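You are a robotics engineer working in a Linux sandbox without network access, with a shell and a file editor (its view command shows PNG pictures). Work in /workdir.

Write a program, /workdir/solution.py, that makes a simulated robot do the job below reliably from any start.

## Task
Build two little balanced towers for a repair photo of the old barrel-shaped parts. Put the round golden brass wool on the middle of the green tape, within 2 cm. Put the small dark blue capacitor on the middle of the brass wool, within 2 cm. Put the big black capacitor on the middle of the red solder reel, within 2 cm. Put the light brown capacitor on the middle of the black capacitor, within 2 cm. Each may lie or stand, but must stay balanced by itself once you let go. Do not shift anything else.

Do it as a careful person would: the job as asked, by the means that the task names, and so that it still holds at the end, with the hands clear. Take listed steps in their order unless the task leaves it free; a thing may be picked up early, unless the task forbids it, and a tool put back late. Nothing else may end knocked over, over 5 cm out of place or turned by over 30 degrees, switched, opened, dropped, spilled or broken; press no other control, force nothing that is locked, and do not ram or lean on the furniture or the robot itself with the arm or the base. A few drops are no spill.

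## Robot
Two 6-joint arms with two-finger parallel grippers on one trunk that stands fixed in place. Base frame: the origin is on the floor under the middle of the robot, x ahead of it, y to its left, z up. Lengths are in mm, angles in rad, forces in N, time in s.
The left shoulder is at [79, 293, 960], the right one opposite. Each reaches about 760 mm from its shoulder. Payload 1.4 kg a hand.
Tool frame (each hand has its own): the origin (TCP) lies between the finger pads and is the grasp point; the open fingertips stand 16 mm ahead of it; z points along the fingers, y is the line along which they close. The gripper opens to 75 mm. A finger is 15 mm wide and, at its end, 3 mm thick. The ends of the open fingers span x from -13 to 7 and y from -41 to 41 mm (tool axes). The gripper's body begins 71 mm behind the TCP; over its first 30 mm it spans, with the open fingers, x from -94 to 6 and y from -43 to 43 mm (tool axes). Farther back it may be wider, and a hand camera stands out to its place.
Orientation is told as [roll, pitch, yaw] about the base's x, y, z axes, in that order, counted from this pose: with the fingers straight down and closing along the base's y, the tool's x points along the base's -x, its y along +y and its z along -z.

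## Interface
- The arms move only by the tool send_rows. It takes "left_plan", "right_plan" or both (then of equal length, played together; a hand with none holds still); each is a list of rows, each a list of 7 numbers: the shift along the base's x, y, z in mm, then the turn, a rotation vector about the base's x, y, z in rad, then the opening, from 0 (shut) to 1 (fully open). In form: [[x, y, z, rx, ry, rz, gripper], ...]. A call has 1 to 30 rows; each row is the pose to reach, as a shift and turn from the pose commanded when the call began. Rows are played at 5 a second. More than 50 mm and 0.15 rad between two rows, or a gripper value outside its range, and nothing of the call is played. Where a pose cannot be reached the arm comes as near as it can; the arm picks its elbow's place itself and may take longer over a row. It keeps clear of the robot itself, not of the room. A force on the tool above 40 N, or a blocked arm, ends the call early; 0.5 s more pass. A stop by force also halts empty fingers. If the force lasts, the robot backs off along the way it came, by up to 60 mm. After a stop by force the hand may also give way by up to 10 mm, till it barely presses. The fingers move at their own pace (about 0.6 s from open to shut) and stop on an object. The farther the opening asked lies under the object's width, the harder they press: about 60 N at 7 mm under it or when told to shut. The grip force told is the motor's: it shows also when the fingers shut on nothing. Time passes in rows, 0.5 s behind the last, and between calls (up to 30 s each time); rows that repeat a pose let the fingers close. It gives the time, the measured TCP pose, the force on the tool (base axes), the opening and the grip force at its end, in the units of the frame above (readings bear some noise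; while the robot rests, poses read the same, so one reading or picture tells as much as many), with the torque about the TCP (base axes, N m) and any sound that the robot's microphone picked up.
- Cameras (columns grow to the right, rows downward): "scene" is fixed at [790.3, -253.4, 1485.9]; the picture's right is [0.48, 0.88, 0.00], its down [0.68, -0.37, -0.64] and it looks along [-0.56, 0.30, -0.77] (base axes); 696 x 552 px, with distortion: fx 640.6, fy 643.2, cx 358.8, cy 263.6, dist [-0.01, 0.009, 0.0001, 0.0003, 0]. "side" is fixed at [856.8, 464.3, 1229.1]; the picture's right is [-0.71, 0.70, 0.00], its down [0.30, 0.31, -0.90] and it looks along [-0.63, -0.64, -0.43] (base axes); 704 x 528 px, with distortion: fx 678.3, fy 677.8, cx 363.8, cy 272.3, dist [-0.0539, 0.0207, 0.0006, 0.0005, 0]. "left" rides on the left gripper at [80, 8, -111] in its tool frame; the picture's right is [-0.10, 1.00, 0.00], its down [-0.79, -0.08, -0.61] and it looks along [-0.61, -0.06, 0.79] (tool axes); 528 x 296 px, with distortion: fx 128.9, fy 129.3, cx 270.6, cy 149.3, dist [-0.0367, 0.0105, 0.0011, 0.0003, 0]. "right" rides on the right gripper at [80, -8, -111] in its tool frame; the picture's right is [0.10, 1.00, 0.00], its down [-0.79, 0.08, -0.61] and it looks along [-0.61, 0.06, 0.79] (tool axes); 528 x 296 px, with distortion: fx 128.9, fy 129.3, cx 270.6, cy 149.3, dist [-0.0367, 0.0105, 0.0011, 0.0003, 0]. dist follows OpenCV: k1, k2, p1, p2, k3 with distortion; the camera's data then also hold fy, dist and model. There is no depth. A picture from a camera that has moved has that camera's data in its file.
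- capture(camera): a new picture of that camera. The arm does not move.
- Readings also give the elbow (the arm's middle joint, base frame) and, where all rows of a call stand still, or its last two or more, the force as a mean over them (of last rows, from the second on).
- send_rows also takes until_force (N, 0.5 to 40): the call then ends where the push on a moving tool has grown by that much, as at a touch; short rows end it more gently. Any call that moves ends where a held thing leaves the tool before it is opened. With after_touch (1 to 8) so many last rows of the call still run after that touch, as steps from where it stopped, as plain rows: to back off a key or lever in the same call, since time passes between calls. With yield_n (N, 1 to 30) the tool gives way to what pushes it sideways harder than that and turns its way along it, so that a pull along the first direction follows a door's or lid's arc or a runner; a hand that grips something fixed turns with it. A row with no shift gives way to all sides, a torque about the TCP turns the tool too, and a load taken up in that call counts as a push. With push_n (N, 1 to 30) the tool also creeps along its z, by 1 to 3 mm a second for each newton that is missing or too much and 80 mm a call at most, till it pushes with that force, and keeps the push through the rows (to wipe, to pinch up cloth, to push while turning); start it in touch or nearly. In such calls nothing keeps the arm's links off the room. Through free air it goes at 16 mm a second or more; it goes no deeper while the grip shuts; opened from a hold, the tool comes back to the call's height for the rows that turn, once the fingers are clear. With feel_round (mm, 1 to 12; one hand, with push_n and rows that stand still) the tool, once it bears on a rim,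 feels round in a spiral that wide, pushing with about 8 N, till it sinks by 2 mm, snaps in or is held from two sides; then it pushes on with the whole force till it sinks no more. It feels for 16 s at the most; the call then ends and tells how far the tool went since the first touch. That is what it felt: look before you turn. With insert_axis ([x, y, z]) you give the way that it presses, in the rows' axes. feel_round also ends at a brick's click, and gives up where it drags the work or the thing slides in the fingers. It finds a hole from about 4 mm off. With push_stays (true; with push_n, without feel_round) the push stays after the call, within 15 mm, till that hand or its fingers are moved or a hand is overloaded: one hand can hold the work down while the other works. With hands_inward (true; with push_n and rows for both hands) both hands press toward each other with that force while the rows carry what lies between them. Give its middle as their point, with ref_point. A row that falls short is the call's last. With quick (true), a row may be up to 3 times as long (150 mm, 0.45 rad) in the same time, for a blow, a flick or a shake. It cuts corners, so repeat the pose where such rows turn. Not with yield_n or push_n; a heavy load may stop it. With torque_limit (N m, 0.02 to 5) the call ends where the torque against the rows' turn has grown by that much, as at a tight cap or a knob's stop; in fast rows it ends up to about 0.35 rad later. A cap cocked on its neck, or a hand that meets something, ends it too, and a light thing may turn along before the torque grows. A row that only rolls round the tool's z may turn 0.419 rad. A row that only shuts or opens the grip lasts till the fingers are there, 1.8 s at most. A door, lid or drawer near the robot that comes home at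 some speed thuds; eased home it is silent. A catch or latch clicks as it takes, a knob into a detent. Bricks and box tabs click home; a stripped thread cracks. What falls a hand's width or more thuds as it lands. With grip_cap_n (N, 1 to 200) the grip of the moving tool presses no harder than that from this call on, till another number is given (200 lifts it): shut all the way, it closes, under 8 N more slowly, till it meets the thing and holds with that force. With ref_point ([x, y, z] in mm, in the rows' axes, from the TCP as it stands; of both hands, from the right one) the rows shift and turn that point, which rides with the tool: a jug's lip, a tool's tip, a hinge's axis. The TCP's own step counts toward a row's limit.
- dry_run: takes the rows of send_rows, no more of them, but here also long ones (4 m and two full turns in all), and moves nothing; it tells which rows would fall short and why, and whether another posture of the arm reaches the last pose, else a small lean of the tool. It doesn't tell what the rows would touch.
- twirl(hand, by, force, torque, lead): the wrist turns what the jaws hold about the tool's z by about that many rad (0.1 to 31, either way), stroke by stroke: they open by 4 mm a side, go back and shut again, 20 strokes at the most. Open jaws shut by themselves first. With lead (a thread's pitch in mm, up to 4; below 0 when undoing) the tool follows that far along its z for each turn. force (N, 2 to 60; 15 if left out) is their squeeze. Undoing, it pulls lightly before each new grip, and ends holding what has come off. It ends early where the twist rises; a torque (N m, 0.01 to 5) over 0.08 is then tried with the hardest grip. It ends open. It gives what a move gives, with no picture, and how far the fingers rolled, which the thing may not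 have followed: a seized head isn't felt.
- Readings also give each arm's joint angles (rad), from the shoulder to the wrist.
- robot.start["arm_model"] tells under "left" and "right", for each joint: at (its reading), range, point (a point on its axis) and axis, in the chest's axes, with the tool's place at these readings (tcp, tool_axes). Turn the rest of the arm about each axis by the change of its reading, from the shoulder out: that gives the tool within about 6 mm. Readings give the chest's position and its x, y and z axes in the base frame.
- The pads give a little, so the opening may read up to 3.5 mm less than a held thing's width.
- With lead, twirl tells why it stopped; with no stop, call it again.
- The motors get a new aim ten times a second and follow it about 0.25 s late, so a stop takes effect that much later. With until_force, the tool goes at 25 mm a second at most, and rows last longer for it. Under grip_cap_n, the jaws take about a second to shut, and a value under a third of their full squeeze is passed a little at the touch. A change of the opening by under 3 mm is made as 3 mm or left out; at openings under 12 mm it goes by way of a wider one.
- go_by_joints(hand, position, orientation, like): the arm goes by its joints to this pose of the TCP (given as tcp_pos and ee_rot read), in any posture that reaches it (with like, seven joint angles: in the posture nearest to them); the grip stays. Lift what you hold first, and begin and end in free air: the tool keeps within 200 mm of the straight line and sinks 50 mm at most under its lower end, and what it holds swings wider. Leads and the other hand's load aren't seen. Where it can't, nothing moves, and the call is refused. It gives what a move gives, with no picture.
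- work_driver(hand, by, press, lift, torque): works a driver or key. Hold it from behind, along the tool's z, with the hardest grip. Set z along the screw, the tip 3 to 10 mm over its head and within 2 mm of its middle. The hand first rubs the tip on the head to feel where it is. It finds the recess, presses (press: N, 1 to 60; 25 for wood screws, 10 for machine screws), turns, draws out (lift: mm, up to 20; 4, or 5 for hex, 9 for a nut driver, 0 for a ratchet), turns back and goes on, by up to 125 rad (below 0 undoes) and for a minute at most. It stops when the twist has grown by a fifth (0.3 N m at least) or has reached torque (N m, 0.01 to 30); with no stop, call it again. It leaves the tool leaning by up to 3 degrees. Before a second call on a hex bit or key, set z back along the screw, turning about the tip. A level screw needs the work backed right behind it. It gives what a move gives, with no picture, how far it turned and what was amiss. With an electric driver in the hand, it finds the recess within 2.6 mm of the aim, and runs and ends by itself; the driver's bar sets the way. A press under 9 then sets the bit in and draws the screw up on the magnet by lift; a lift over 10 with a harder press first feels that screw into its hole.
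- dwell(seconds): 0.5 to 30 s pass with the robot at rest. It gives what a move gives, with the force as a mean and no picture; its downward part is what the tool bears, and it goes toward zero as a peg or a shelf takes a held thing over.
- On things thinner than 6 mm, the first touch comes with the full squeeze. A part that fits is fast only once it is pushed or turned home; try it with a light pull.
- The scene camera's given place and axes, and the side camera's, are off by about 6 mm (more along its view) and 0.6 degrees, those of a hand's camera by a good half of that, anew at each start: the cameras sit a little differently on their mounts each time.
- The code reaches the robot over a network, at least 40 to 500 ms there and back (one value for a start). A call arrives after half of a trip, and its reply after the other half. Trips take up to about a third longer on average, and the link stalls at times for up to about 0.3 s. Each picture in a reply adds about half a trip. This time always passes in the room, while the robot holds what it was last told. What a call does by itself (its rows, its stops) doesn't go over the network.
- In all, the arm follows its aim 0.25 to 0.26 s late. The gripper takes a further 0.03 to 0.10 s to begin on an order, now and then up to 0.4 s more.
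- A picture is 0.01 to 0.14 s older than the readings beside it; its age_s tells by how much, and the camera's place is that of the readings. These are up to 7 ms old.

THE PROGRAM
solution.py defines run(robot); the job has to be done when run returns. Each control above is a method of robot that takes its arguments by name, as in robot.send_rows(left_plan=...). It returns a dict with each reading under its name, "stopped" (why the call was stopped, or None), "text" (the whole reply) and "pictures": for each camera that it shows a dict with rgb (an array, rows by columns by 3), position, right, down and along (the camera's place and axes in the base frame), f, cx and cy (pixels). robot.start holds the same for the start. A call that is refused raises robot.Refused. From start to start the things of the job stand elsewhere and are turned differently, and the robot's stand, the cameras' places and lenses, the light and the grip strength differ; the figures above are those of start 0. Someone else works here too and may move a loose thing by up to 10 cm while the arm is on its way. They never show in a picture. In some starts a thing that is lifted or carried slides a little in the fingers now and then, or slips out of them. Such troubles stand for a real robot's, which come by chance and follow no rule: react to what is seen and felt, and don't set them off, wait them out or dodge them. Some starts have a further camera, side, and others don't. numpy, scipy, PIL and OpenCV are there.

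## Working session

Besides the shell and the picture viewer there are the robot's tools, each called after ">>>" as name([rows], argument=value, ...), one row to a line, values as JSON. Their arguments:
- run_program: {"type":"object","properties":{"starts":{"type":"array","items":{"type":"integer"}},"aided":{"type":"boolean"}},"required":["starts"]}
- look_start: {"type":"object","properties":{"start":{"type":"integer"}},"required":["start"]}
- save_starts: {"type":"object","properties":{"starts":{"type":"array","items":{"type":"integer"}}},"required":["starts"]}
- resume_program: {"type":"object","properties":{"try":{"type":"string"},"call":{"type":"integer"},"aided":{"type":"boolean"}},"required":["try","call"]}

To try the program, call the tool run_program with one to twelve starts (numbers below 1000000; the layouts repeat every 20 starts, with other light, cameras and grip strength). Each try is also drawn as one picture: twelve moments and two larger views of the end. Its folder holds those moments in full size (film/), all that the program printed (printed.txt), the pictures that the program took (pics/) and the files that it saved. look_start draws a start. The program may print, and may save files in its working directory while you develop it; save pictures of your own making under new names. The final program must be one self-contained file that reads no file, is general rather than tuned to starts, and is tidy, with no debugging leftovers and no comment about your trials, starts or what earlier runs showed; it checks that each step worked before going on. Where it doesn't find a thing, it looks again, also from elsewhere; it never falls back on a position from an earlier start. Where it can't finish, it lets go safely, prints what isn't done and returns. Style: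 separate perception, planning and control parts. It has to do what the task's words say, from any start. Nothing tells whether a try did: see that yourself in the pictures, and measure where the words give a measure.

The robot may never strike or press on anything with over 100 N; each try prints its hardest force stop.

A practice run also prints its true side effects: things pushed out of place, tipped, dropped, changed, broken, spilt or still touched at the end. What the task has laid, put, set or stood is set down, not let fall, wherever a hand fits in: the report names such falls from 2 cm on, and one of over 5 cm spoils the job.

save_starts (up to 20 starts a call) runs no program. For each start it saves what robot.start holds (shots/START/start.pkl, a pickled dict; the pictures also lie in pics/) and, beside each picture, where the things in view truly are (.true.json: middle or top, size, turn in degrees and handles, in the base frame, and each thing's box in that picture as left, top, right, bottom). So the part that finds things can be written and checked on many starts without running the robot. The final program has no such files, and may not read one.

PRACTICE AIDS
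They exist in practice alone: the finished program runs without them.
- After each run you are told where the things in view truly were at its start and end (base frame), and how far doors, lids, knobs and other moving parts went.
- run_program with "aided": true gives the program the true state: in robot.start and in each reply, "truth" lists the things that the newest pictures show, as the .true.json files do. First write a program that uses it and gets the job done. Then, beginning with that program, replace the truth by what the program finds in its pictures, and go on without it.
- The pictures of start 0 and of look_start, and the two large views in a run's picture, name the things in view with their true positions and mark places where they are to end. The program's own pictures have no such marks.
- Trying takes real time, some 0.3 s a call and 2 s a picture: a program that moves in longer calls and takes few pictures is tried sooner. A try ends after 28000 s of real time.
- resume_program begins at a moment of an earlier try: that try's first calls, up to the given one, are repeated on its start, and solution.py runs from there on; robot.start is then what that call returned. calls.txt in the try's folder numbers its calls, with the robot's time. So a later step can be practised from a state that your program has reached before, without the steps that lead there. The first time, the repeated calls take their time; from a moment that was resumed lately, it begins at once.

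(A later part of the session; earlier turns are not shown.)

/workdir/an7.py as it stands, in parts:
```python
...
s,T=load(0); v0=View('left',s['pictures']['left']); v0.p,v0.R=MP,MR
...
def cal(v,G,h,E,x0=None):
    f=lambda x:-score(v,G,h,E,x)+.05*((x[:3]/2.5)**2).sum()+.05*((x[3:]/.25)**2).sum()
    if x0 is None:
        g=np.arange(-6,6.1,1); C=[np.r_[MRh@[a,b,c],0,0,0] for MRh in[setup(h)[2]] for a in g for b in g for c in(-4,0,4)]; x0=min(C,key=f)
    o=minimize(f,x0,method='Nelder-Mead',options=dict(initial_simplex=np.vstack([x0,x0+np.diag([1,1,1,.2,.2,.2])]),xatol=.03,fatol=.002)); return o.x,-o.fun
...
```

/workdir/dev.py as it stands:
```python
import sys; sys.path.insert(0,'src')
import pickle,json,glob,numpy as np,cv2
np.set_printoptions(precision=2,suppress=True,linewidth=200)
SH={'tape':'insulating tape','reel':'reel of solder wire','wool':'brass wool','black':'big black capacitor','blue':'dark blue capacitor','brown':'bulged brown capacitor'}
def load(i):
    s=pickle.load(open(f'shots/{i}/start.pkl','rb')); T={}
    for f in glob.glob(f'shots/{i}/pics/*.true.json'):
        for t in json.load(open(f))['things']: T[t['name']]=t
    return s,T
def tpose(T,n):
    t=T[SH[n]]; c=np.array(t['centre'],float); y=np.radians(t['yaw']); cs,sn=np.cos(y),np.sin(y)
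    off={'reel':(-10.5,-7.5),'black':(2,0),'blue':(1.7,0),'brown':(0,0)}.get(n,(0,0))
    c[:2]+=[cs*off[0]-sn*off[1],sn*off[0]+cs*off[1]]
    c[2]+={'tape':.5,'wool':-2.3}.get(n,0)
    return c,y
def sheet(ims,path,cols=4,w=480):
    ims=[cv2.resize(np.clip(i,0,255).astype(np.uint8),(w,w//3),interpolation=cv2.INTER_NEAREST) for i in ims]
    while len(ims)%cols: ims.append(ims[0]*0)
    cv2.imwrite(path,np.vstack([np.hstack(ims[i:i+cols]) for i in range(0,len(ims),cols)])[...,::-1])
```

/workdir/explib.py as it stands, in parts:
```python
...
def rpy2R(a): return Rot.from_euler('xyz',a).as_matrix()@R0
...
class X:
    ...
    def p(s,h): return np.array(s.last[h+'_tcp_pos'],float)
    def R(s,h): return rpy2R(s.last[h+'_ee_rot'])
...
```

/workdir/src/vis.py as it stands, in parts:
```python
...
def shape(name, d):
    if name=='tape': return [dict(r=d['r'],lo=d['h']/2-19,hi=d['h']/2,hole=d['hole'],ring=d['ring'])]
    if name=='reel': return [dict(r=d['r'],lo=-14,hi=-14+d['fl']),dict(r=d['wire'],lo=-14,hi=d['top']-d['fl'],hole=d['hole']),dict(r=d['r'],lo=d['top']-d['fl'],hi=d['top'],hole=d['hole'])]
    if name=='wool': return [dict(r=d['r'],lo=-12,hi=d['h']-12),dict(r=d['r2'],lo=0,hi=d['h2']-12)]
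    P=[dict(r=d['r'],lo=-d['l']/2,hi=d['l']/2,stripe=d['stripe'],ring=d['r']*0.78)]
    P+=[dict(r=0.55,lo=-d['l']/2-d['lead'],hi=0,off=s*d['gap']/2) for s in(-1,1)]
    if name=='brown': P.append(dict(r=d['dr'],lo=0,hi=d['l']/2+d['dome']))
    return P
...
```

```bash
cd /workdir; sed -i 's/g=np.arange(-6,6.1,1)/g=np.arange(-9,9.1,1)/; s/for c in(-4,0,4)/for c in(-6,-3,0,3,6)/' an7.py; python3 an7.py > edges.txt; head -3 edges.txt; python3 - <<'E'
import pickle
side,E=pickle.load(open('edges.pkl','rb'))
rows=[f'({side[k]}, '+', '.join('%.1f'%a for a in E[k].ravel())+'),' for k in range(len(E))]
txt='\n'.join('    '+' '.join(rows[i:i+2]) for i in range(0,len(rows),2))
open('src/a_head.py','w').write('''"""Build two towers: tape, brass wool, blue capacitor; reel, black capacitor, brown capacitor.

Lengths are in mm and angles in rad. The parts are: geometry, perception, planning, control.
"""
from collections import namedtuple
from itertools import product

import cv2
import numpy as np
from scipy.ndimage import map_coordinates
from scipy.optimize import least_squares, minimize
from scipy.spatial.transform import Rotation as Rot

# ======================================================================================
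# Geometry: poses, the things of the job and the gripper
# ======================================================================================

UP = np.array([0.0, 0.0, 1.0])
FINGERS_DOWN = np.diag([-1.0, 1.0, -1.0])
BENCH = 780.0
HANDS = ("left", "right")
STEPS = (("wool", "tape"), ("blue", "wool"), ("black", "reel"), ("brown", "black"))


def wrap(angle, period=2 * np.pi):
    return (angle + period / 2) % period - period / 2


def turn(axis, angle):
    return Rot.from_rotvec(np.multiply.outer(angle, axis)).as_matrix()


def spin(rotvec):
    return Rot.from_rotvec(rotvec).as_matrix()


def rotvec(matrix):
    return Rot.from_matrix(matrix).as_rotvec()


def lying(yaw, roll=0.0):
    """Axes of a capacitor on its side: z along the barrel, the stripe on top at roll 0."""
    return Rot.from_euler("ZXY", [yaw, roll, np.pi / 2]).as_matrix()


def tool_axes(heading, lean):
    """Tool axes with a level closing line, the fingers leaning toward the heading."""
    return turn(UP, heading) @ turn([0.0, 1.0, 0.0], -lean) @ FINGERS_DOWN


class Pose(namedtuple("Pose", "p R")):
    """A place and three axes (the columns of R)."""

    def __matmul__(self, other):
        return Pose(self.p + self.R @ other.p, self.R @ other.R)

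    def inverse(self):
        return Pose(-self.p @ self.R, self.R.T)

    def apply(self, points):
        return self.p + np.asarray(points) @ self.R.T

    def shifted(self, shift):
        return Pose(self.p + shift, self.R)

    def nudged(self, change):
        return Pose(self.p + change[:3], spin(change[3:]) @ self.R)

    def minus(self, other):
        return np.concatenate([self.p - other.p, rotvec(self.R @ other.R.T)])


# A thing is a few cylinders along its own z. The colours serve only to find it.
Part = namedtuple("Part", "radius low high wall top ring_colour hole ring stripe offset",
                  defaults=(None, None, 0.0, 0.0, 0.0, 0.0))
Kind = namedtuple("Kind", "title parts below above radius length")
MAT, WHITE, SHADE = (68, 66, 72), (235, 235, 235), (60, 45, 38)


def capacitor(title, radius, length, stripe, lead_gap, colour, dome=()):
    end = length / 2
    body = Part(radius, -end, end, colour, colour, (95, 95, 100), ring=0.78 * radius, stripe=stripe)
    leads = [Part(0.55, -end - 3.5, 0.0, (170, 170, 170), offset=s * lead_gap / 2) for s in (-1, 1)]
    return Kind(title, (body, *leads, *dome), radius, radius, radius, length)


KINDS = {
    "tape": Kind("green tape", (
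        Part(31.1, -9.5, 9.5, (50, 135, 60), (125, 210, 130), (240, 230, 205), 16.8, 20.2),), 9.5, 9.5, 31.0, 0.0),
    "reel": Kind("red reel", (
        Part(28.0, -14.0, -11.5, (185, 45, 50)),
        Part(24.0, -14.0, 11.0, (165, 140, 140), hole=8.0),
        Part(28.0, 11.0, 13.5, (200, 50, 55), (240, 95, 100), hole=8.0)), 14.0, 14.0, 28.0, 0.0),
    "wool": Kind("brass wool", (
        Part(21.0, -12.0, 4.0, (90, 65, 35), (125, 95, 55)),
        Part(18.0, 0.0, 12.0, (150, 115, 60))), 12.0, 12.0, 21.0, 0.0),
    "brown": capacitor("light brown capacitor", 9.0, 28.0, 2.5, 7.5, (220, 190, 140),
                       [Part(6.0, 0.0, 16.5, (150, 140, 140))]),
    "black": capacitor("big black capacitor", 11.0, 33.6, 3.0, 9.5, (62, 62, 62)),
    "blue": capacitor("dark blue capacitor", 8.0, 24.6, 2.4, 7.0, (55, 58, 92)),
}

# The left gripper in its tool frame, fully open; the right one is its mirror image.
OPEN_WIDTH, FINGERTIP = 75.0, 16.0
LEFT_MOUNT = Pose(np.array([80.35, 7.9, -110.9]), Rot.from_euler("xyz", [-37.75, 0, 95.6], True).as_matrix())
# Its straight edges: the finger they ride on (0: the body), then both ends.
GRIPPER_EDGES = np.array([
'''+txt+'''
])
''')
E
cat > src/b_see.py <<'E'
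from a_head import *
# ======================================================================================
# Perception: pictures, and matching the things' shapes to them
# ======================================================================================

SECTORS = 8
INNER, STRIPE, BOTTOM, RING, TOP, LABELS = range(SECTORS, SECTORS + 6)
SUBPIXELS = np.array([[i + 0.5, 3 * i % 7 + 0.5] for i in range(7)]) / 7 - 0.5
Body = namedtuple("Body", "name pose")
Sight = namedtuple("Sight", "name seen covariance score")


class View:
    """A picture, its lens, the camera's pose (axes: right, down, along) and what hides parts of it."""

    def __init__(self, camera, picture):
        self.camera = camera
        self.rgb = np.asarray(picture["rgb"], np.float32)
        axes = np.column_stack([picture[key] for key in ("right", "down", "along")])
        self.pose = Pose(np.array(picture["position"], float), Rot.from_matrix(axes).as_matrix())
        self.f = picture["f"]
        self.lens = np.array([[self.f, 0, picture["cx"]], [0, picture.get("fy", self.f), picture["cy"]], [0, 0, 1]])
        self.dist = np.array(picture.get("dist", np.zeros(5)), float)
        self.size = np.array(self.rgb.shape[1::-1])
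        self.hidden = np.zeros(self.rgb.shape[:2], np.uint8)

    def project(self, points, pose=None):
        pose = pose or self.pose
        local = (np.reshape(points, (-1, 3)) - pose.p) @ pose.R
        flat = np.clip(local[:, :2] / np.maximum(local[:, 2:], 1.0), -3, 3)
        flat = np.column_stack([flat, np.ones(len(flat))])
        return cv2.projectPoints(flat, np.zeros(3), np.zeros(3), self.lens, self.dist)[0][:, 0]

    def rays(self, pixels):
        flat = cv2.undistortPoints(np.reshape(pixels, (-1, 1, 2)).astype(np.float32), self.lens, self.dist)[:, 0]
        return np.column_stack([flat, np.ones(len(flat))]) @ self.pose.R.T

    def on_level(self, pixels, height):
        rays = self.rays(pixels)
        return self.pose.p + rays * (height - self.pose.p[2]) / np.minimum(rays[:, 2:], -1e-3)

    def pixel_size(self, point):
        return max((point - self.pose.p) @ self.pose.R[:, 2], 1.0) / self.f

    def box(self, body):
        angles = np.arange(12) * np.pi / 6
        circle = np.column_stack([np.cos(angles), np.sin(angles), np.zeros(12)])
        rims = [part.radius * circle + end * UP for part in KINDS[body.name].parts for end in (part.low, part.high)]
        pixels = self.project(body.pose.apply(np.vstack(rims)))
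        return pixels.min(0), pixels.max(0)

    def shows(self, body):
        low, high = self.box(body)
        return (self.pixel_size(body.pose.p) * self.f > 45 and np.max(high - low) < 150
                and np.all(low > -0.2 * (high - low)) and np.all(high < self.size + 0.2 * (high - low)))

    def hide(self, corners, value=1):
        outline = np.round(self.project(corners) * 4).astype(np.int32)
        cv2.fillPoly(self.hidden, [outline], value, shift=2)


def cast(body, eye, rays):
    """Depth and surface label where each ray meets a body. Wall labels run on smoothly round it."""
    origin = ((eye - body.pose.p) @ body.pose.R).astype(np.float32)
    direction = body.pose.R.T.astype(np.float32) @ rays
    depth = np.full(rays.shape[1], np.inf, np.float32)
    label = np.zeros_like(depth)
    level = np.maximum(direction[0] ** 2 + direction[1] ** 2, 1e-9)
    for index, part in enumerate(KINDS[body.name].parts):
        ox, oy = origin[0], origin[1] - part.offset
        middle = -(ox * direction[0] + oy * direction[1]) / level
        miss = (ox * ox + oy * oy) / level - middle * middle
        hit = np.flatnonzero(miss * level < part.radius ** 2)
        (dx, dy, dz), middle, miss, scale = direction[:, hit], middle[hit], miss[hit], level[hit]
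        half = np.sqrt(np.maximum(part.radius ** 2 / scale - miss, 0))
        ends = (np.array([[part.low], [part.high]], np.float32) - origin[2]) / np.where(dz == 0, 1e-9, dz)
        t = np.maximum(ends.min(0), middle - half)
        on_end = t > middle - half
        radius = np.hypot(ox + t * dx, oy + t * dy)
        inside = on_end & (radius < part.hole)
        t = np.where(inside, middle + np.sqrt(np.maximum(part.hole ** 2 / scale - miss, 0)), t)
        x, y = ox + t * dx, oy + t * dy
        surface = np.minimum(np.arctan2(y, -x) * (SECTORS / 2 / np.pi) % SECTORS, SECTORS - 1e-3)
        surface[(x < 0) & (np.abs(y) < part.stripe)] = STRIPE
        surface = np.where(on_end, np.where(dz > 0, BOTTOM, np.where(radius < part.ring, RING, TOP)), surface)
        surface[inside] = INNER
        front = (t > 0) & (t < np.minimum(ends.max(0), middle + half)) & (t < depth[hit])
        depth[hit[front]], label[hit[front]] = t[front], surface[front] + index * LABELS
    return depth, label


def palette(name):
    return np.array([colour for part in KINDS[name].parts for colour in [part.wall] * SECTORS + [
        SHADE, WHITE, 0.6 * np.array(part.wall), part.ring_colour or part.wall, part.top or part.wall]], np.float32)


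class Patch:
    """The pixels round one body, in which it can be drawn among its neighbours."""

    def __init__(self, view, body, others=(), margin=5):
        low, high = view.box(body)
        self.view, self.name = view, body.name
        self.low = np.clip(np.floor(low - margin), 0, view.size - 2).astype(int)
        self.high = np.clip(np.ceil(high + margin + 1), self.low + 2, view.size).astype(int)
        self.window = np.s_[self.low[1]:self.high[1], self.low[0]:self.high[0]]
        self.shape = tuple(self.high - self.low)[::-1]
        self.pixels = np.mgrid[self.window].reshape(2, -1)[::-1].T
        self.rays = view.rays(self.pixels[:, None] + SUBPIXELS).T.astype(np.float32, order="C")
        self.depth = np.full(self.rays.shape[1], np.inf, np.float32)
        self.label = np.zeros_like(self.depth)
        self.colours = palette(body.name)
        self.own = len(self.colours)
        for other in others:
            low, high = view.box(other)
            if other.name != body.name and np.all(low < self.high) and np.all(high > self.low):
                depth, label = cast(other, view.pose.p, self.rays)
                self.label = np.where(depth < self.depth, label + len(self.colours), self.label)
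                self.depth = np.minimum(depth, self.depth)
                self.colours = np.vstack([self.colours, palette(other.name)])

    def coverage(self, pose):
        """Share of each pixel (rows) that each surface (columns) takes, with the body at this pose."""
        depth, label = cast(Body(self.name, pose), self.view.pose.p, self.rays)
        hit = np.flatnonzero(np.isfinite(np.minimum(depth, self.depth)))
        label = np.where(depth < self.depth, label, self.label)[hit]
        first = label.astype(int)
        second = np.where(first % LABELS == SECTORS - 1, first + 1 - SECTORS, np.minimum(first + 1, first + np.ceil(label - first).astype(int)))
        row, cells = hit // len(SUBPIXELS) * len(self.colours), len(self.pixels) * len(self.colours)
        total = np.bincount(row + first, 1 - (label - first), cells) + np.bincount(row + second, label - first, cells)
        return total.reshape(len(self.pixels), -1).astype(np.float32) / len(SUBPIXELS)

    def soften(self, layers, blur):
        layers = np.ascontiguousarray(layers, np.float32).reshape(*self.shape, -1)
        return cv2.GaussianBlur(layers, (0, 0), blur).reshape(len(self.pixels), -1)

    def near_body(self, coverage, margin):
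        body = (coverage[:, :self.own].sum(1) > 0.2).astype(np.uint8).reshape(self.shape)
        return cv2.dilate(body, cv2.getStructuringElement(cv2.MORPH_ELLIPSE, (2 * margin + 1,) * 2))

    def template(self, pose):
        coverage = self.coverage(pose)
        return self.soften(MAT + coverage @ (self.colours - np.float32(MAT)), 0.8).reshape(*self.shape, 3)


def match(view, body, reach, others=()):
    """Likeness of the picture to the body for each shift of up to reach pixels."""
    patch = Patch(view, body, others, margin=3)
    (x0, y0), (x1, y1) = patch.low, patch.high + 2 * reach
    padded = cv2.copyMakeBorder(view.rgb, *[reach] * 4, cv2.BORDER_CONSTANT, value=MAT)
    return cv2.matchTemplate(padded[y0:y1, x0:x1], patch.template(body.pose), cv2.TM_CCOEFF_NORMED)


def fit(view, body, moves, spread, others=(), rounds=6, held=False, debug=None):
    """Refine a body's pose along the given moves (rows: shift and turn), all its surface colours free.

    Returns the amounts of the moves, their covariance and how well the fitted body explains the picture.
    """
    def posed(amounts):
        return body.pose.nudged(amounts @ moves)

    pixel, amounts, blur = view.pixel_size(body.pose.p), np.zeros(len(moves)), 0.7
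    sight_line = (body.pose.p - view.pose.p) / np.linalg.norm(body.pose.p - view.pose.p)
    across = np.linalg.norm(np.cross(moves[:, :3], sight_line), axis=1) / pixel
    steps = 0.5 / (across + 0.1 * np.linalg.norm(moves[:, :3], axis=1) / pixel + 14 * np.linalg.norm(moves[:, 3:], axis=1))
    prior = np.append((steps / spread) ** 2, 0.15)
    for count in range(rounds):
        if count in (0, 2):
            patch = Patch(view, Body(body.name, posed(amounts)), others)
            image = view.rgb[patch.window].reshape(-1, 3)
            region = patch.near_body(patch.coverage(posed(amounts)), 3) * (view.hidden[patch.window] <= held)
            region, trust, whiten = region.ravel().astype(float), 1.0, np.eye(3) / 12
            ramp = (patch.pixels - patch.pixels.mean(0)) / np.ptp(patch.pixels, axis=0)
            ramp = np.column_stack([np.ones(len(ramp)), ramp, ramp ** 2, ramp.prod(1)])
            if region.sum() < 20:
                return None
        weight = (region * trust)[:, None]
        coverage = patch.coverage(posed(amounts))
        used = coverage.sum(0) > 0.3

        def design(cover, softness):
            cover = patch.soften(cover[:, used], softness)
            return np.hstack([cover, (1 - cover.sum(1, keepdims=True)) * ramp])

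        basis = design(coverage, blur)
        solve = np.linalg.solve(basis.T @ (basis * weight) + 0.02 * np.eye(basis.shape[1]), (basis * weight).T)
        target = image - np.average(image, 0, weight[:, 0])
        colours = solve @ target
        residual = target - basis @ colours
        noise = residual.T @ (residual * weight) / weight.sum()
        whiten = np.linalg.cholesky(np.linalg.inv(noise + (0.1 * np.trace(noise) + 4) * np.eye(3)))
        slopes = [design(patch.coverage(posed(amounts + step)), blur) - design(patch.coverage(posed(amounts - step)), blur)
                  for step in np.diag(steps)] + [2 * (design(coverage, blur + 0.1) - basis)]
        slopes = [slope @ colours / 2 for slope in slopes]
        slopes = np.array([((slope - basis @ (solve @ slope)) @ whiten * np.sqrt(weight / 4)).ravel() for slope in slopes])
        information = slopes @ slopes.T
        pull = slopes @ (residual @ whiten * np.sqrt(weight / 4)).ravel() - prior * np.append(amounts / steps, 10 * (blur - 0.7))
        change = np.linalg.solve(information + np.diag(prior + 0.02), pull)
        change /= max(1.0, np.abs(change[:-1]).max() / 3)
        amounts, blur = amounts + change[:-1] * steps, np.clip(blur + 0.1 * change[-1], 0.4, 1.5)
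        trust = 1 / (1 + ((residual @ whiten) ** 2).sum(1) / 9)
        if count > 1 and np.abs(change[:-1]).max() < 0.15:
            break
    if debug is not None: debug.append(np.hstack([a.reshape(*patch.shape,3) for a in(image,(image-residual)*region[:,None],128+2*residual*region[:,None])]))
    covariance = np.linalg.inv(information + np.diag(0.05 * prior))[:-1, :-1] * np.outer(steps, steps)
    expected = patch.template(posed(amounts)).reshape(-1, 3)[region > 0]
    expected, found = expected - expected.mean(0), image[region > 0] - image[region > 0].mean(0)
    score = (expected * found).sum() / np.sqrt((expected ** 2).sum() * (found ** 2).sum() + 1)
    return amounts, covariance, score


def gripper_mirror(hand):
    return np.diag([1.0, 1.0 if hand == "left" else -1.0, 1.0])


def nominal_mount(hand):
    mirror = gripper_mirror(hand)
    return Pose(mirror @ LEFT_MOUNT.p, mirror @ LEFT_MOUNT.R @ np.diag([mirror[1, 1], 1, 1]))


def hide_gripper(view, tool, width):
    """Mark what the gripper hides: 1 where only the pads are in the way, 2 elsewhere."""
    view.hidden[:] = 0
    for side in (-1, 1):
        pad = [(7, -1, 19), (-9, -1, 18), (-64, -1, -32), (-30, 0, -62), (15, 0, -62)]
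        back = [(7, 0, 19), (7, 5, 19), (7, 10, -8), (7, 26, -46), (7, 28, -62), (7, 28, -70), (-50, 34, -66),
                (-20, 4, -62), (13, 0, -62)]
        for value, corners in enumerate((pad, back), 1):
            view.hide(tool.apply((np.array(corners) + [0, width / 2, 0]) * [1, side, 1]), value)
    view.hide(tool.apply([(7, -44, -61), (7, 44, -61), (7, 44, -88), (-20, 34, -170), (-20, -34, -170), (7, -44, -88)]), 2)


def fit_mount(hand, shots):
    """Where the hand camera truly sits, from the gripper's edges in some (view, opening) pairs."""
    mirror, nominal = gripper_mirror(hand), nominal_mount(hand)
    along = np.linspace(0, 1, 12)[:, None]
    prepared = []
    for view, width in shots:
        grey = cv2.GaussianBlur(np.log(view.rgb.mean(2) + 15), (0, 0), 0.7)
        points = GRIPPER_EDGES[:, None, 1:4] * (1 - along) + GRIPPER_EDGES[:, None, 4:] * along
        points[..., 1] += GRIPPER_EDGES[:, :1] * (width - OPEN_WIDTH) / 2
        prepared.append((view, points @ mirror, [cv2.Sobel(grey, cv2.CV_32F, *order) / 8 for order in ((1, 0), (0, 1))]))

    def cost(change):
        mount, total = nominal.nudged(change), 0.0
        for view, points, gradients in prepared:
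            pixels = view.project(points, mount).reshape(len(points), -1, 2)
            run = pixels[:, -1] - pixels[:, 0]
            length = np.linalg.norm(run, axis=1, keepdims=True)
            gx, gy = (map_coordinates(g, [pixels[..., 1], pixels[..., 0]], order=1) for g in gradients)
            contrast = np.abs(np.clip((gx * run[:, 1:] - gy * run[:, :1]) / length, -0.15, 0.15).mean(1))
            total += np.sqrt((contrast + 0.003) * length[:, 0]).sum()
        return 0.05 * ((change / ([2.5] * 3 + [0.004] * 3)) ** 2).sum() - total

    grid = [np.append(nominal.R @ shift, np.zeros(3)) for shift in product(range(-9, 10), range(-9, 10), range(-6, 7, 3))]
    simplex = np.vstack([np.zeros(6), np.diag([1.0] * 3 + [0.004] * 3)])
    fits = [minimize(cost, guess, method="Nelder-Mead", options={"initial_simplex": guess + simplex, "xatol": 0.03, "fatol": 0.002})
            for guess in sorted(grid, key=cost)[:3]]
    return nominal.nudged(min(fits, key=lambda result: result.fun).x)
E
cat >> dev.py <<'E'
def truebody(T,n):
    from a_head import Pose,lying,KINDS
    from b_see import Body
    c,y=tpose(T,n)
    if T[SH[n]]['foot_top_z'][0]==780: c[2]=780+KINDS[n].below
    return Body(n,Pose(c,lying(y) if KINDS[n].length else np.eye(3)))
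E
cat > an3.py <<'E'
from dev import *; from b_see import *; from explib import rpy2R
def truecam(v,T,mount,width,dbg=None):
    B=[truebody(T,n) for n in SH]; P0=v.pose
    hide_gripper(v,v.pose@mount.inverse(),width); H=v.hidden
    def vis(b):
        u=v.project(b.pose.p)[0].astype(int)
        return v.shows(b) and (u>0).all() and (u<v.size).all() and not H[u[1],u[0]]
    r=28; maps=[(b,match(v,b,r)) for b in B if vis(b)]
    g=np.radians(np.arange(-8,8.1,1)); Rs=spin(np.array(list(product(g,g,g)))); tot=0
    for b,m in maps:
        m=cv2.dilate(m,np.ones((5,5))); d=b.pose.p-P0.p
        uv=v.project(P0.p+np.einsum('nji,j->ni',Rs,d))-v.project(b.pose.p)+r
        tot=tot+np.maximum(map_coordinates(m,uv.T[::-1],order=0),.3)
    x=np.r_[0,0,0,rotvec(Rs[np.argmax(tot)])]; v.pose=P0.nudged(x)
    for rep in range(3):
        obs=[]
        for b in B:
            if not vis(b): continue
            c=b.pose.p; mm=v.pixel_size(c); b2=b
            if rep==0:
                m=match(v,b,5); k=np.unravel_index(m.argmax(),m.shape); b2=Body(b.name,b.pose.shifted(v.pose.R[:,:2]@(np.array(k[::-1])-5)*mm))
            mv=np.zeros((4,6)); mv[:2,:3]=v.pose.R.T[:2]; mv[2,:3]=(c-v.pose.p)/np.linalg.norm(c-v.pose.p); mv[3,5]=1
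            o=fit(v,b2,mv,np.array([9,9,15,.05]),B,debug=dbg if rep==2 else None)
            if o is None or o[2]<.5: continue
            q=b2.pose.nudged(o[0]@mv).p
            obs.append((b.name,c,v.project(q)[0],np.linalg.norm(q-v.pose.p),mm,o[2]))
        def f(x):
            P=P0.nudged(x); return np.concatenate([np.append((v.project(c,P)[0]-uv)/np.hypot(.25,(1.2 if n in('wool','reel') else .5)/mm),(np.linalg.norm(c-P.p)/r-1)/(.01 if n in('tape','reel') else .03)) for n,c,uv,r,mm,_ in obs]+[x[:3]/15,x[3:]/.1])
        o=least_squares(f,x,loss='soft_l1'); x=o.x; v.pose=P0.nudged(x)
    return x,np.sqrt(np.diag(np.linalg.inv(o.jac.T@o.jac))),{n:np.round(np.r_[v.project(c)[0]-uv,100*(np.linalg.norm(c-v.pose.p)/r-1),sc],1).tolist() for n,c,uv,r,mm,sc in obs}
if __name__=='__main__':
  for st in sys.argv[1:]:
    L=pickle.load(open(f'runs/{st}/log.pkl','rb')); s,T=load(int(st.split('start')[1])); dbg=[]
    M={h:fit_mount(h,[(View(c,r['pictures'][c]),75) for t,c,r in L if t=='cal' and c==h][:3]) for h in HANDS}
    for t,c,r in L:
        if t=='st': last=r
        if t!='cal': continue
        v=View(c,r['pictures'][c]); rd=Pose(np.array(last[c+'_tcp_pos']),rpy2R(last[c+'_ee_rot'])); v.pose=rd@M[c]
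        x,sd,res=truecam(v,T,M[c],75,dbg)
        e=(v.pose@M[c].inverse()).minus(rd)
        print(c,rd.p.round(),np.degrees(last[c+'_ee_rot']).round(),'dTCP',e[:3].round(1),'rot',np.degrees(e[3:]).round(1),'sd',sd[:3].round(1),np.degrees(sd[3:]).round(1),len(res))
        if 0: print('      ',res)
    sheet(dbg[:36],'v/a.png')
E
time python3 an3.py 004_start6 004_start13
```

```text
[ 0.   0.1 -0.1  0.   0.1 -0. ] [2.8 2.1 3.1 0.2 0.2 0.1] 33.36000981858927 39.13843223232355
[-0.1  0.   0.  -0.   0.1  0. ] [2.8 2.1 3.  0.2 0.2 0.1] 33.8210848302498 39.99480641629142
[-0.1  0.   0.  -0.   0.   0. ] [2.8 2.1 3.  0.2 0.2 0.1] 33.813323154774764 40.02448390362556
left [400. 100. 903.] [-0. -1.  0.] dTCP [-1.8 -3.5  4.3] rot [ 1.6 -0.3  2.1] sd [9.2 5.  8.8] [0.7 2.1 0.7] 3
left [420.  58. 882.] [ -0. -20. -45.] dTCP [-2.   2.1  1. ] rot [ 0.  -0.3  2.2] sd [3.9 3.6 3.4] [0.5 0.8 0.7] 4
left [500.  39. 900.] [  0. -30. -30.] dTCP [-3.1 -0.1  0.3] rot [-0.4 -0.3  1.5] sd [2.9 2.2 2.7] [0.5 0.8 0.4] 6
left [522.  59. 880.] [ -0. -40.  10.] dTCP [-2.2  1.5  1.1] rot [-0.2 -0.6  2. ] sd [1.5 2.1 1.9] [0.4 0.6 0.4] 5
left [399. 120. 880.] [  0. -10.  60.] dTCP [-2.1 -4.4  4.2] rot [ 1.7 -0.   2.9] sd [7.  8.2 8.7] [1.4 2.3 1.2] 3
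left [421.  82. 882.] [  0. -25. -90.] dTCP [0.9 2.7 0.5] rot [-0.7  1.1  1.8] sd [3.1 1.3 2.9] [0.4 0.9 0.3] 5
right [402. -98. 900.] [ 0. -0.  0.] dTCP [  5.5  -5.  -17.8] rot [-2.3 -2.2  1.5] sd [ 3.2 12.8  7.6] [3.6 1.2 0.7] 2
right [420. -59. 880.] [  0. -20.  45.] dTCP [ 1.1 -7.8 -7.9] rot [-2.7 -0.4  1.3] sd [2.2 1.9 2.8] [0.4 0.7 0.3] 6
right [501. -38. 903.] [ -0. -30.  30.] dTCP [-2.3 -5.8 -8.2] rot [-2.2 -0.3  1.7] sd [2.1 1.7 3.2] [0.5 0.8 0.3] 5
right [520. -59. 879.] [  0. -40. -10.] dTCP [ 0.8 -8.3 -6.6] rot [-2.7  0.8  1.4] sd [1.4 1.5 2.3] [0.3 0.7 0.3] 6
right [ 399. -120.  879.] [ -0. -10. -60.] dTCP [ 0.9 -6.9 -4.5] rot [-1.4  1.   2.1] sd [2.4 3.9 3.2] [0.8 0.7 0.5] 5
right [422. -79. 884.] [  0. -25.  90.] dTCP [ 1.9 -7.4 -5.4] rot [-1.9  0.2  1.2] sd [3.8 1.5 2.6] [0.4 0.9 0.4] 5
left [402.  99. 902.] [-0. -1.  0.] dTCP [ 1.4 -5.   2.1] rot [ 1.4 -2.6 -0.5] sd [3.4 2.4 3. ] [0.5 0.9 0.2] 5
left [419.  59. 880.] [ -0. -20. -45.] dTCP [ 0.6 -2.8  4.5] rot [ 1.1 -2.8  0.6] sd [2.3 1.7 2.5] [0.4 0.6 0.2] 5
left [503.  38. 902.] [  0. -30. -30.] dTCP [-2.1 -6.1  3.2] rot [ 0.6 -2.9  0.7] sd [2.8 1.8 2.3] [0.5 0.7 0.3] 4
left [520.  60. 879.] [  0. -40.  10.] dTCP [-0.6 -2.6  3.5] rot [ 0.3 -3.7  0.3] sd [3.8 3.1 6.8] [0.6 2.2 0.6] 3
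left [400. 120. 880.] [ -0. -10.  60.] dTCP [ 5.7 -2.  10.4] rot [-1.8  1.8  0.5] sd [7.4 9.2 8.3] [2.5 2.3 0.8] 3
left [419.  81. 879.] [ -1. -25. -90.] dTCP [ 2.9 -2.5  1.4] rot [ 1.2 -2.4  0.1] sd [2.5 2.6 3.3] [0.9 0.6 0.4] 5
right [401. -99. 898.] [-0.  0. -0.] dTCP [ 4.  -6.6 -5.8] rot [ 1.8  1.8 -5.8] sd [4.4 4.8 3.7] [1.2 1.1 0.3] 4
right [420. -60. 879.] [  0. -20.  45.] dTCP [-1.8 -7.9 -2.4] rot [ 1.3  2.8 -5. ] sd [3.3 3.4 2.3] [0.4 0.8 0.5] 4
right [499. -40. 900.] [  0. -30.  30.] dTCP [-2.  -0.3 -3.4] rot [ 1.5  3.2 -4.9] sd [3.6 4.  2.7] [0.6 1.1 0.5] 4
right [522. -59. 880.] [  0. -40. -11.] dTCP [ 2.1 -5.3 -5.6] rot [ 2.9  0.7 -3.8] sd [3.6 4.2 4.7] [0.6 1.8 0.6] 3
right [ 398. -121.  879.] [ -1. -10. -60.] dTCP [ 8.3 -8.4 -1.3] rot [-1.9 -1.2 -2.9] sd [10.2 13.7 11.8] [5.1 3.3 4.7] 1
right [420. -78. 881.] [ -0. -25.  90.] dTCP [-3.7 -7.8 -0.6] rot [ 0.2  3.9 -5.2] sd [3.7 1.9 4. ] [0.7 0.6 0.6] 5
real	0m25.487s
user	0m45.938s
sys	0m0.765s
```

```bash
cd /workdir
python3 - <<'E'
s=open('src/b_see.py').read()
a=s.index("def match(");b=s.index("def fit(")
s=s[:a]+'''def likeness(correlation, gain):
    """A correlation, marked down where the contrast is far from the expected one."""
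    return correlation * np.clip(np.minimum(gain / 0.5, 2.0 / np.maximum(gain, 1e-3)), 0, 1)


def match(view, body, reach, others=()):
    """Likeness of the picture to the body for each shift of up to reach pixels."""
    patch = Patch(view, body, others, margin=3)
    (x0, y0), (x1, y1) = patch.low, patch.high + 2 * reach
    image = cv2.copyMakeBorder(view.rgb, *[reach] * 4, cv2.BORDER_CONSTANT, value=MAT)[y0:y1, x0:x1]
    template = patch.template(body.pose)
    template -= template.mean((0, 1))
    gain = cv2.matchTemplate(image, template, cv2.TM_CCOEFF) / ((template ** 2).sum() + 1)
    return likeness(cv2.matchTemplate(image, template, cv2.TM_CCOEFF_NORMED), gain)


def best_shift(view, body, scores):
    """The body moved across the picture to the peak of a match, and the peak's height."""
    peak = np.array(np.unravel_index(scores.argmax(), scores.shape)[::-1]) - len(scores) // 2
    ray = view.rays(view.project(body.pose.p) + peak)[0]
    place = view.pose.p + ray * np.linalg.norm(body.pose.p - view.pose.p) / np.linalg.norm(ray)
    return Body(body.name, Pose(place, body.pose.R)), scores.max()


'''+s[b:]
s=s.replace('''    score = (expected * found).sum() / np.sqrt((expected ** 2).sum() * (found ** 2).sum() + 1)
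    return amounts, covariance, score
''','''    shared, power = (expected * found).sum(), (expected ** 2).sum() + 1
    score = likeness(shared / np.sqrt(power * (found ** 2).sum() + 1), shared / power)
    return Fit(posed(amounts), covariance, score, np.sqrt(np.trace(noise) / 3))
''').replace('''Sight = namedtuple("Sight", "name seen covariance score")''','''Fit = namedtuple("Fit", "pose covariance score noise")''').replace("Returns the amounts of the moves, their covariance and how well the fitted body explains the picture.","Gives the pose, the covariance of the moves and how like the body the picture is there.")
open('src/b_see.py','w').write(s)
E
cat > src/c_find.py <<'E'
from b_see import *
WORK_AREA = ((230.0, 720.0), (-400.0, 400.0))
LEVEL_MOVES = np.eye(6)[[0, 1, 5]]
TILE = 125.0


def resting(name, x, y, level, yaw=0.0, roll=0.0):
    kind = KINDS[name]
    return Body(name, Pose(np.array([x, y, level + kind.below]), lying(yaw, roll) if kind.length else np.eye(3)))


def reversed_body(body):
    return Body(body.name, Pose(body.pose.p, turn(UP, np.pi) @ body.pose.R @ turn(UP, -2 * roll_of(body.pose))))


def yaw_of(pose):
    return np.arctan2(pose.R[1, 2], pose.R[0, 2])


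def roll_of(pose):
    return np.arctan2(pose.R[2, 1], -pose.R[2, 0])


def candidates(view, name, spots, others, rolls=(0.0,), keep=4):
    """Best fits of a thing near some spots (x, y, level, reach), the likeliest first."""
    kind, peaks = KINDS[name], []
    yaws = np.arange(10) * np.pi / 10 if kind.length else [0.0]
    for (x, y, level, reach), yaw, roll in product(spots, yaws, rolls if kind.length else [0.0]):
        body = resting(name, x, y, level, yaw, roll)
        if not view.shows(body):
            continue
        scores = match(view, body, int(min(reach / view.pixel_size(body.pose.p), 90)), others)
        for _ in range(2):
            moved, score = best_shift(view, body, scores)
            place = view.on_level(view.project(moved.pose.p), body.pose.p[2])[0]
            if np.abs(place - body.pose.p).max() < 1.5 * reach:
                peaks.append((score, Body(name, Pose(place, body.pose.R))))
            cv2.circle(scores, cv2.minMaxLoc(scores)[3], 12, 0, -1)
    tried, found = [], []
    for score, body in sorted(peaks, key=lambda peak: -peak[0]):
        if len(tried) == keep or score < 0.35:
            break
        if any(np.linalg.norm(body.pose.p - place) < 15 for place in tried) or overlaps(body, others):
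            continue
        tried.append(body.pose.p)
        fits = [fit(view, option, LEVEL_MOVES, np.array([6, 6, 0.3]), others, rounds=8)
                for option in ([body, reversed_body(body)] if kind.length else [body])]
        if all(fits):
            found.append(min(fits, key=lambda result: result.noise))
    return sorted(found, key=lambda result: -result.score)


def overlaps(body, others):
    kind = KINDS[body.name]
    for other in others:
        offset, theirs = body.pose.p - other.pose.p, KINDS[other.name]
        if (other.name != body.name and np.linalg.norm(offset[:2]) < kind.radius + theirs.radius - 3
                and -kind.above - theirs.below + 5 < offset[2] < kind.below + theirs.above - 5):
            return True
    return False


def bench_spots(level):
    xs, ys = (np.linspace(low + TILE / 2, high - TILE / 2, int(np.ceil((high - low) / TILE))) for low, high in WORK_AREA)
    return [(x, y, level, 0.8 * TILE) for x in xs for y in ys]
E
cat > t_find.py <<'E'
from dev import *; from c_find import *; import time
cv2.setNumThreads(1)
cam=sys.argv[1]; R=[]
for i in range(int(sys.argv[2]),int(sys.argv[3])):
    s,T=load(i)
    if cam not in s['pictures']: print(i,'no',cam); continue
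    v=View(cam,s['pictures'][cam]); t0=time.time(); others=[]; line=''
    for n in KINDS:
        tb=truebody(T,n); c=candidates(v,n,bench_spots(780),others)
        d=[np.linalg.norm((a.pose.p-tb.pose.p)[:2]) for a in c]
        good=[a for a,e in zip(c,d) if e<28]; bad=[a.score for a,e in zip(c,d) if e>=28]
        g=good[0].score if good else 0; dy=np.degrees(wrap(yaw_of(good[0].pose)-yaw_of(tb.pose))) if good and KINDS[n].length else 0
        R.append((i,n,g,max(bad+[0]),dy))
        if g<max(bad+[0])+.08 or abs(dy)>8: print(i,n,'%.2f %.2f %.0f'%R[-1][2:],[a.pose.p.round() for a,e in zip(c,d) if e>=28][:1])
        if good: others.append(Body(n,good[0].pose))
print('t',time.time()-t0)
for n in KINDS:
    a=np.array([r[2:] for r in R if r[1]==n]); print(n,'true',np.percentile(a[:,0],[0,10,50]),'false',np.percentile(a[:,1],[50,90,100]),'yaw',np.percentile(abs(a[:,2]),[50,90]))
E
export OMP_NUM_THREADS=1 OPENBLAS_NUM_THREADS=1; (python3 t_find.py scene 0 30 > o1.txt & python3 t_find.py scene 30 60 > o2.txt; wait); cat o1.txt o2.txt
```

```text
0 brown 0.89 0.79 -180 [array([721.,  44., 789.])]
1 black 0.92 0.93 0 [array([712., 384., 791.])]
1 blue 0.89 0.91 1 [array([714., 392., 788.])]
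2 black 0.86 0.85 0 [array([745., -33., 791.])]
2 blue 0.91 0.85 -0 [array([743., -35., 788.])]
4 wool 0.60 0.54 0 [array([237., 114., 792.])]
4 black 0.81 0.81 0 [array([539., -98., 791.])]
5 black 0.96 0.85 179 [array([399.,  63., 791.])]
6 black 0.87 0.86 -0 [array([515., -25., 791.])]
6 blue 0.87 0.85 0 [array([758., -86., 788.])]
7 wool 0.55 0.54 0 [array([539.,  -0., 792.])]
8 wool 0.66 0.61 0 [array([725., -14., 792.])]
8 brown 0.74 0.69 0 [array([725., -27., 789.])]
8 black 0.90 0.89 0 [array([ 177., -441.,  791.])]
8 blue 0.90 0.75 179 [array([ 169., -454.,  788.])]
9 blue 0.89 0.83 1 [array([741., 140., 788.])]
10 brown 0.76 0.69 178 [array([169., 357., 789.])]
11 brown 0.85 0.65 -179 [array([455., 239., 789.])]
11 black 0.90 0.89 0 [array([724., 104., 791.])]
11 blue 0.92 0.95 1 [array([721., 104., 788.])]
12 wool 0.59 0.54 0 [array([699.,  46., 792.])]
13 black 0.87 0.85 -0 [array([499.,  72., 791.])]
14 wool 0.61 0.62 0 [array([ 341., -183.,  792.])]
15 wool 0.65 0.62 0 [array([718.,  57., 792.])]
15 black 0.91 0.93 0 [array([741., 441., 791.])]
15 blue 0.97 0.91 1 [array([744., 451., 788.])]
16 wool 0.66 0.71 0 [array([413., 221., 792.])]
17 brown 0.81 0.76 180 [array([696., -30., 789.])]
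17 black 0.71 0.70 179 [array([427.,  -1., 791.])]
18 wool 0.56 0.63 0 [array([414., 224., 792.])]
19 brown 0.75 0.69 -180 [array([726.,  58., 789.])]
19 black 0.92 0.90 0 [array([751., 429., 791.])]
19 blue 0.91 0.85 179 [array([539., 110., 788.])]
20 wool 0.63 0.57 0 [array([ 671., -153.,  792.])]
20 black 0.85 0.79 -0 [array([466., 143., 791.])]
20 blue 0.82 0.75 -180 [array([ 351., -242.,  788.])]
21 wool 0.61 0.55 0 [array([687.,   7., 792.])]
21 black 0.86 0.72 180 [array([320., -20., 791.])]
23 blue 0.94 0.96 1 [array([644., -52., 788.])]
24 wool 0.61 0.54 0 [array([224., 450., 792.])]
24 black 0.90 0.83 -1 [array([ 540., -114.,  791.])]
25 black 0.91 0.80 180 [array([405.,  64., 791.])]
25 blue 0.94 0.82 180 [array([662., -42., 788.])]
26 wool 0.59 0.55 0 [array([385., 426., 792.])]
26 blue 0.88 0.69 -180 [array([684., 138., 788.])]
27 black 0.81 0.77 -0 [array([ 573., -117.,  791.])]
28 wool 0.68 0.72 0 [array([750.,  44., 792.])]
28 brown 0.74 0.74 -1 [array([ 386., -254.,  789.])]
28 black 0.82 0.81 -179 [array([ 235., -164.,  791.])]
29 wool 0.60 0.56 0 [array([733.,  27., 792.])]
29 brown 0.00 0.82 0 [array([394., 134., 789.])]
29 black 0.00 0.80 0 [array([395., 125., 791.])]
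29 blue 0.81 0.75 -180 [array([394., 138., 788.])]
t 10.156014919281006
tape true [0.85 0.87 0.91] false [0.52 0.59 0.61] yaw [0. 0.]
reel true [0.58 0.61 0.7 ] false [0.09 0.38 0.43] yaw [0. 0.]
wool true [0.55 0.59 0.65] false [0.55 0.62 0.72] yaw [0. 0.]
brown true [0.   0.74 0.86] false [0.7  0.78 0.82] yaw [  0.52 178.95]
black true [0.   0.79 0.9 ] false [0.81 0.89 0.93] yaw [  0.27 179.41]
blue true [0.81 0.84 0.9 ] false [0.75 0.91 0.96] yaw [  0.76 179.81]
30 wool 0.68 0.62 0 [array([260., -33., 792.])]
30 black 0.84 0.81 -1 [array([511., -82., 791.])]
31 brown 0.82 0.78 180 [array([722., 108., 789.])]
32 black 0.90 0.83 -1 [array([379.,  96., 791.])]
33 black 0.88 0.86 -1 [array([482.,  92., 791.])]
33 blue 0.88 0.84 2 [array([694., -78., 788.])]
35 brown 0.82 0.78 -2 [array([408., -70., 789.])]
35 black 0.87 0.84 -0 [array([399.,  98., 791.])]
35 blue 0.93 0.80 -180 [array([533., -66., 788.])]
36 wool 0.61 0.72 0 [array([406., 222., 792.])]
37 reel 0.00 0.73 0 [array([552.,  35., 794.])]
37 brown 0.00 0.81 0 [array([426.,  69., 789.])]
37 black 0.91 0.83 0 [array([410., -43., 791.])]
38 black 0.87 0.85 0 [array([304., -66., 791.])]
39 wool 0.72 0.67 0 [array([750., 115., 792.])]
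40 black 0.89 0.85 -1 [array([701., -49., 791.])]
40 blue 0.87 0.85 -1 [array([699., -51., 788.])]
41 black 0.93 0.94 -179 [array([707., 397., 791.])]
41 blue 0.94 0.92 -180 [array([709., 407., 788.])]
42 wool 0.69 0.61 0 [array([ 707., -156.,  792.])]
42 black 0.86 0.90 -180 [array([ 386., -255.,  791.])]
42 blue 0.79 0.92 -0 [array([ 234., -340.,  788.])]
43 wool 0.60 0.55 0 [array([731.,  93., 792.])]
43 black 0.88 0.81 -1 [array([459., 168., 791.])]
44 blue 0.74 0.72 -0 [array([761., -16., 788.])]
45 wool 0.54 0.56 0 [array([687.,  48., 792.])]
45 black 0.79 0.89 -1 [array([721., 429., 791.])]
45 blue 0.77 0.87 -0 [array([722., 438., 788.])]
46 brown 0.86 0.72 -179 [array([701., -29., 789.])]
46 black 0.81 0.83 -0 [array([517., -22., 791.])]
47 brown 0.86 0.84 0 [array([687.,  15., 789.])]
47 black 0.84 0.75 -180 [array([ 565., -124.,  791.])]
48 wool 0.67 0.62 0 [array([719.,  -6., 792.])]
48 brown 0.76 0.78 1 [array([724.,   8., 789.])]
48 black 0.95 0.92 1 [array([740., 366., 791.])]
48 blue 0.85 0.91 0 [array([745., 376., 788.])]
49 wool 0.59 0.55 0 [array([724.,  49., 792.])]
49 blue 0.84 0.71 -179 [array([700., -38., 788.])]
50 black 0.86 0.76 180 [array([514., -75., 791.])]
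51 black 0.89 0.86 0 [array([451., -44., 791.])]
52 wool 0.59 0.56 0 [array([674.,  35., 792.])]
52 brown 0.76 0.83 -1 [array([669.,  47., 789.])]
54 wool 0.63 0.55 0 [array([ 202., -116.,  792.])]
55 wool 0.59 0.61 0 [array([719.,  31., 792.])]
55 black 0.94 0.92 180 [array([745., 410., 791.])]
55 blue 0.96 0.92 -1 [array([749., 417., 788.])]
56 wool 0.55 0.53 0 [array([ 215., -213.,  792.])]
56 black 0.92 0.83 -179 [array([329.,  63., 791.])]
57 wool 0.62 0.58 0 [array([537., 114., 792.])]
57 brown 0.63 0.71 -178 [array([236., 229., 789.])]
58 brown 0.79 0.78 -0 [array([174., 467., 789.])]
58 black 0.92 0.85 179 [array([656., -40., 791.])]
58 blue 0.95 0.87 -0 [array([654., -42., 788.])]
59 black 0.83 0.81 -180 [array([716., -40., 791.])]
59 blue 0.78 0.83 180 [array([713., -42., 788.])]
t 12.252118110656738
tape true [0.85 0.89 0.91] false [0.52 0.58 0.59] yaw [0. 0.]
reel true [0.   0.63 0.7 ] false [0.16 0.46 0.73] yaw [0. 0.]
wool true [0.54 0.59 0.65] false [0.56 0.62 0.72] yaw [0. 0.]
brown true [0.   0.75 0.85] false [0.71 0.78 0.84] yaw [ 0.55 19.18]
black true [0.79 0.84 0.89] false [0.82 0.9  0.94] yaw [  0.81 179.54]
blue true [0.74 0.79 0.88] false [0.74 0.91 0.92] yaw [  0.51 178.96]
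```

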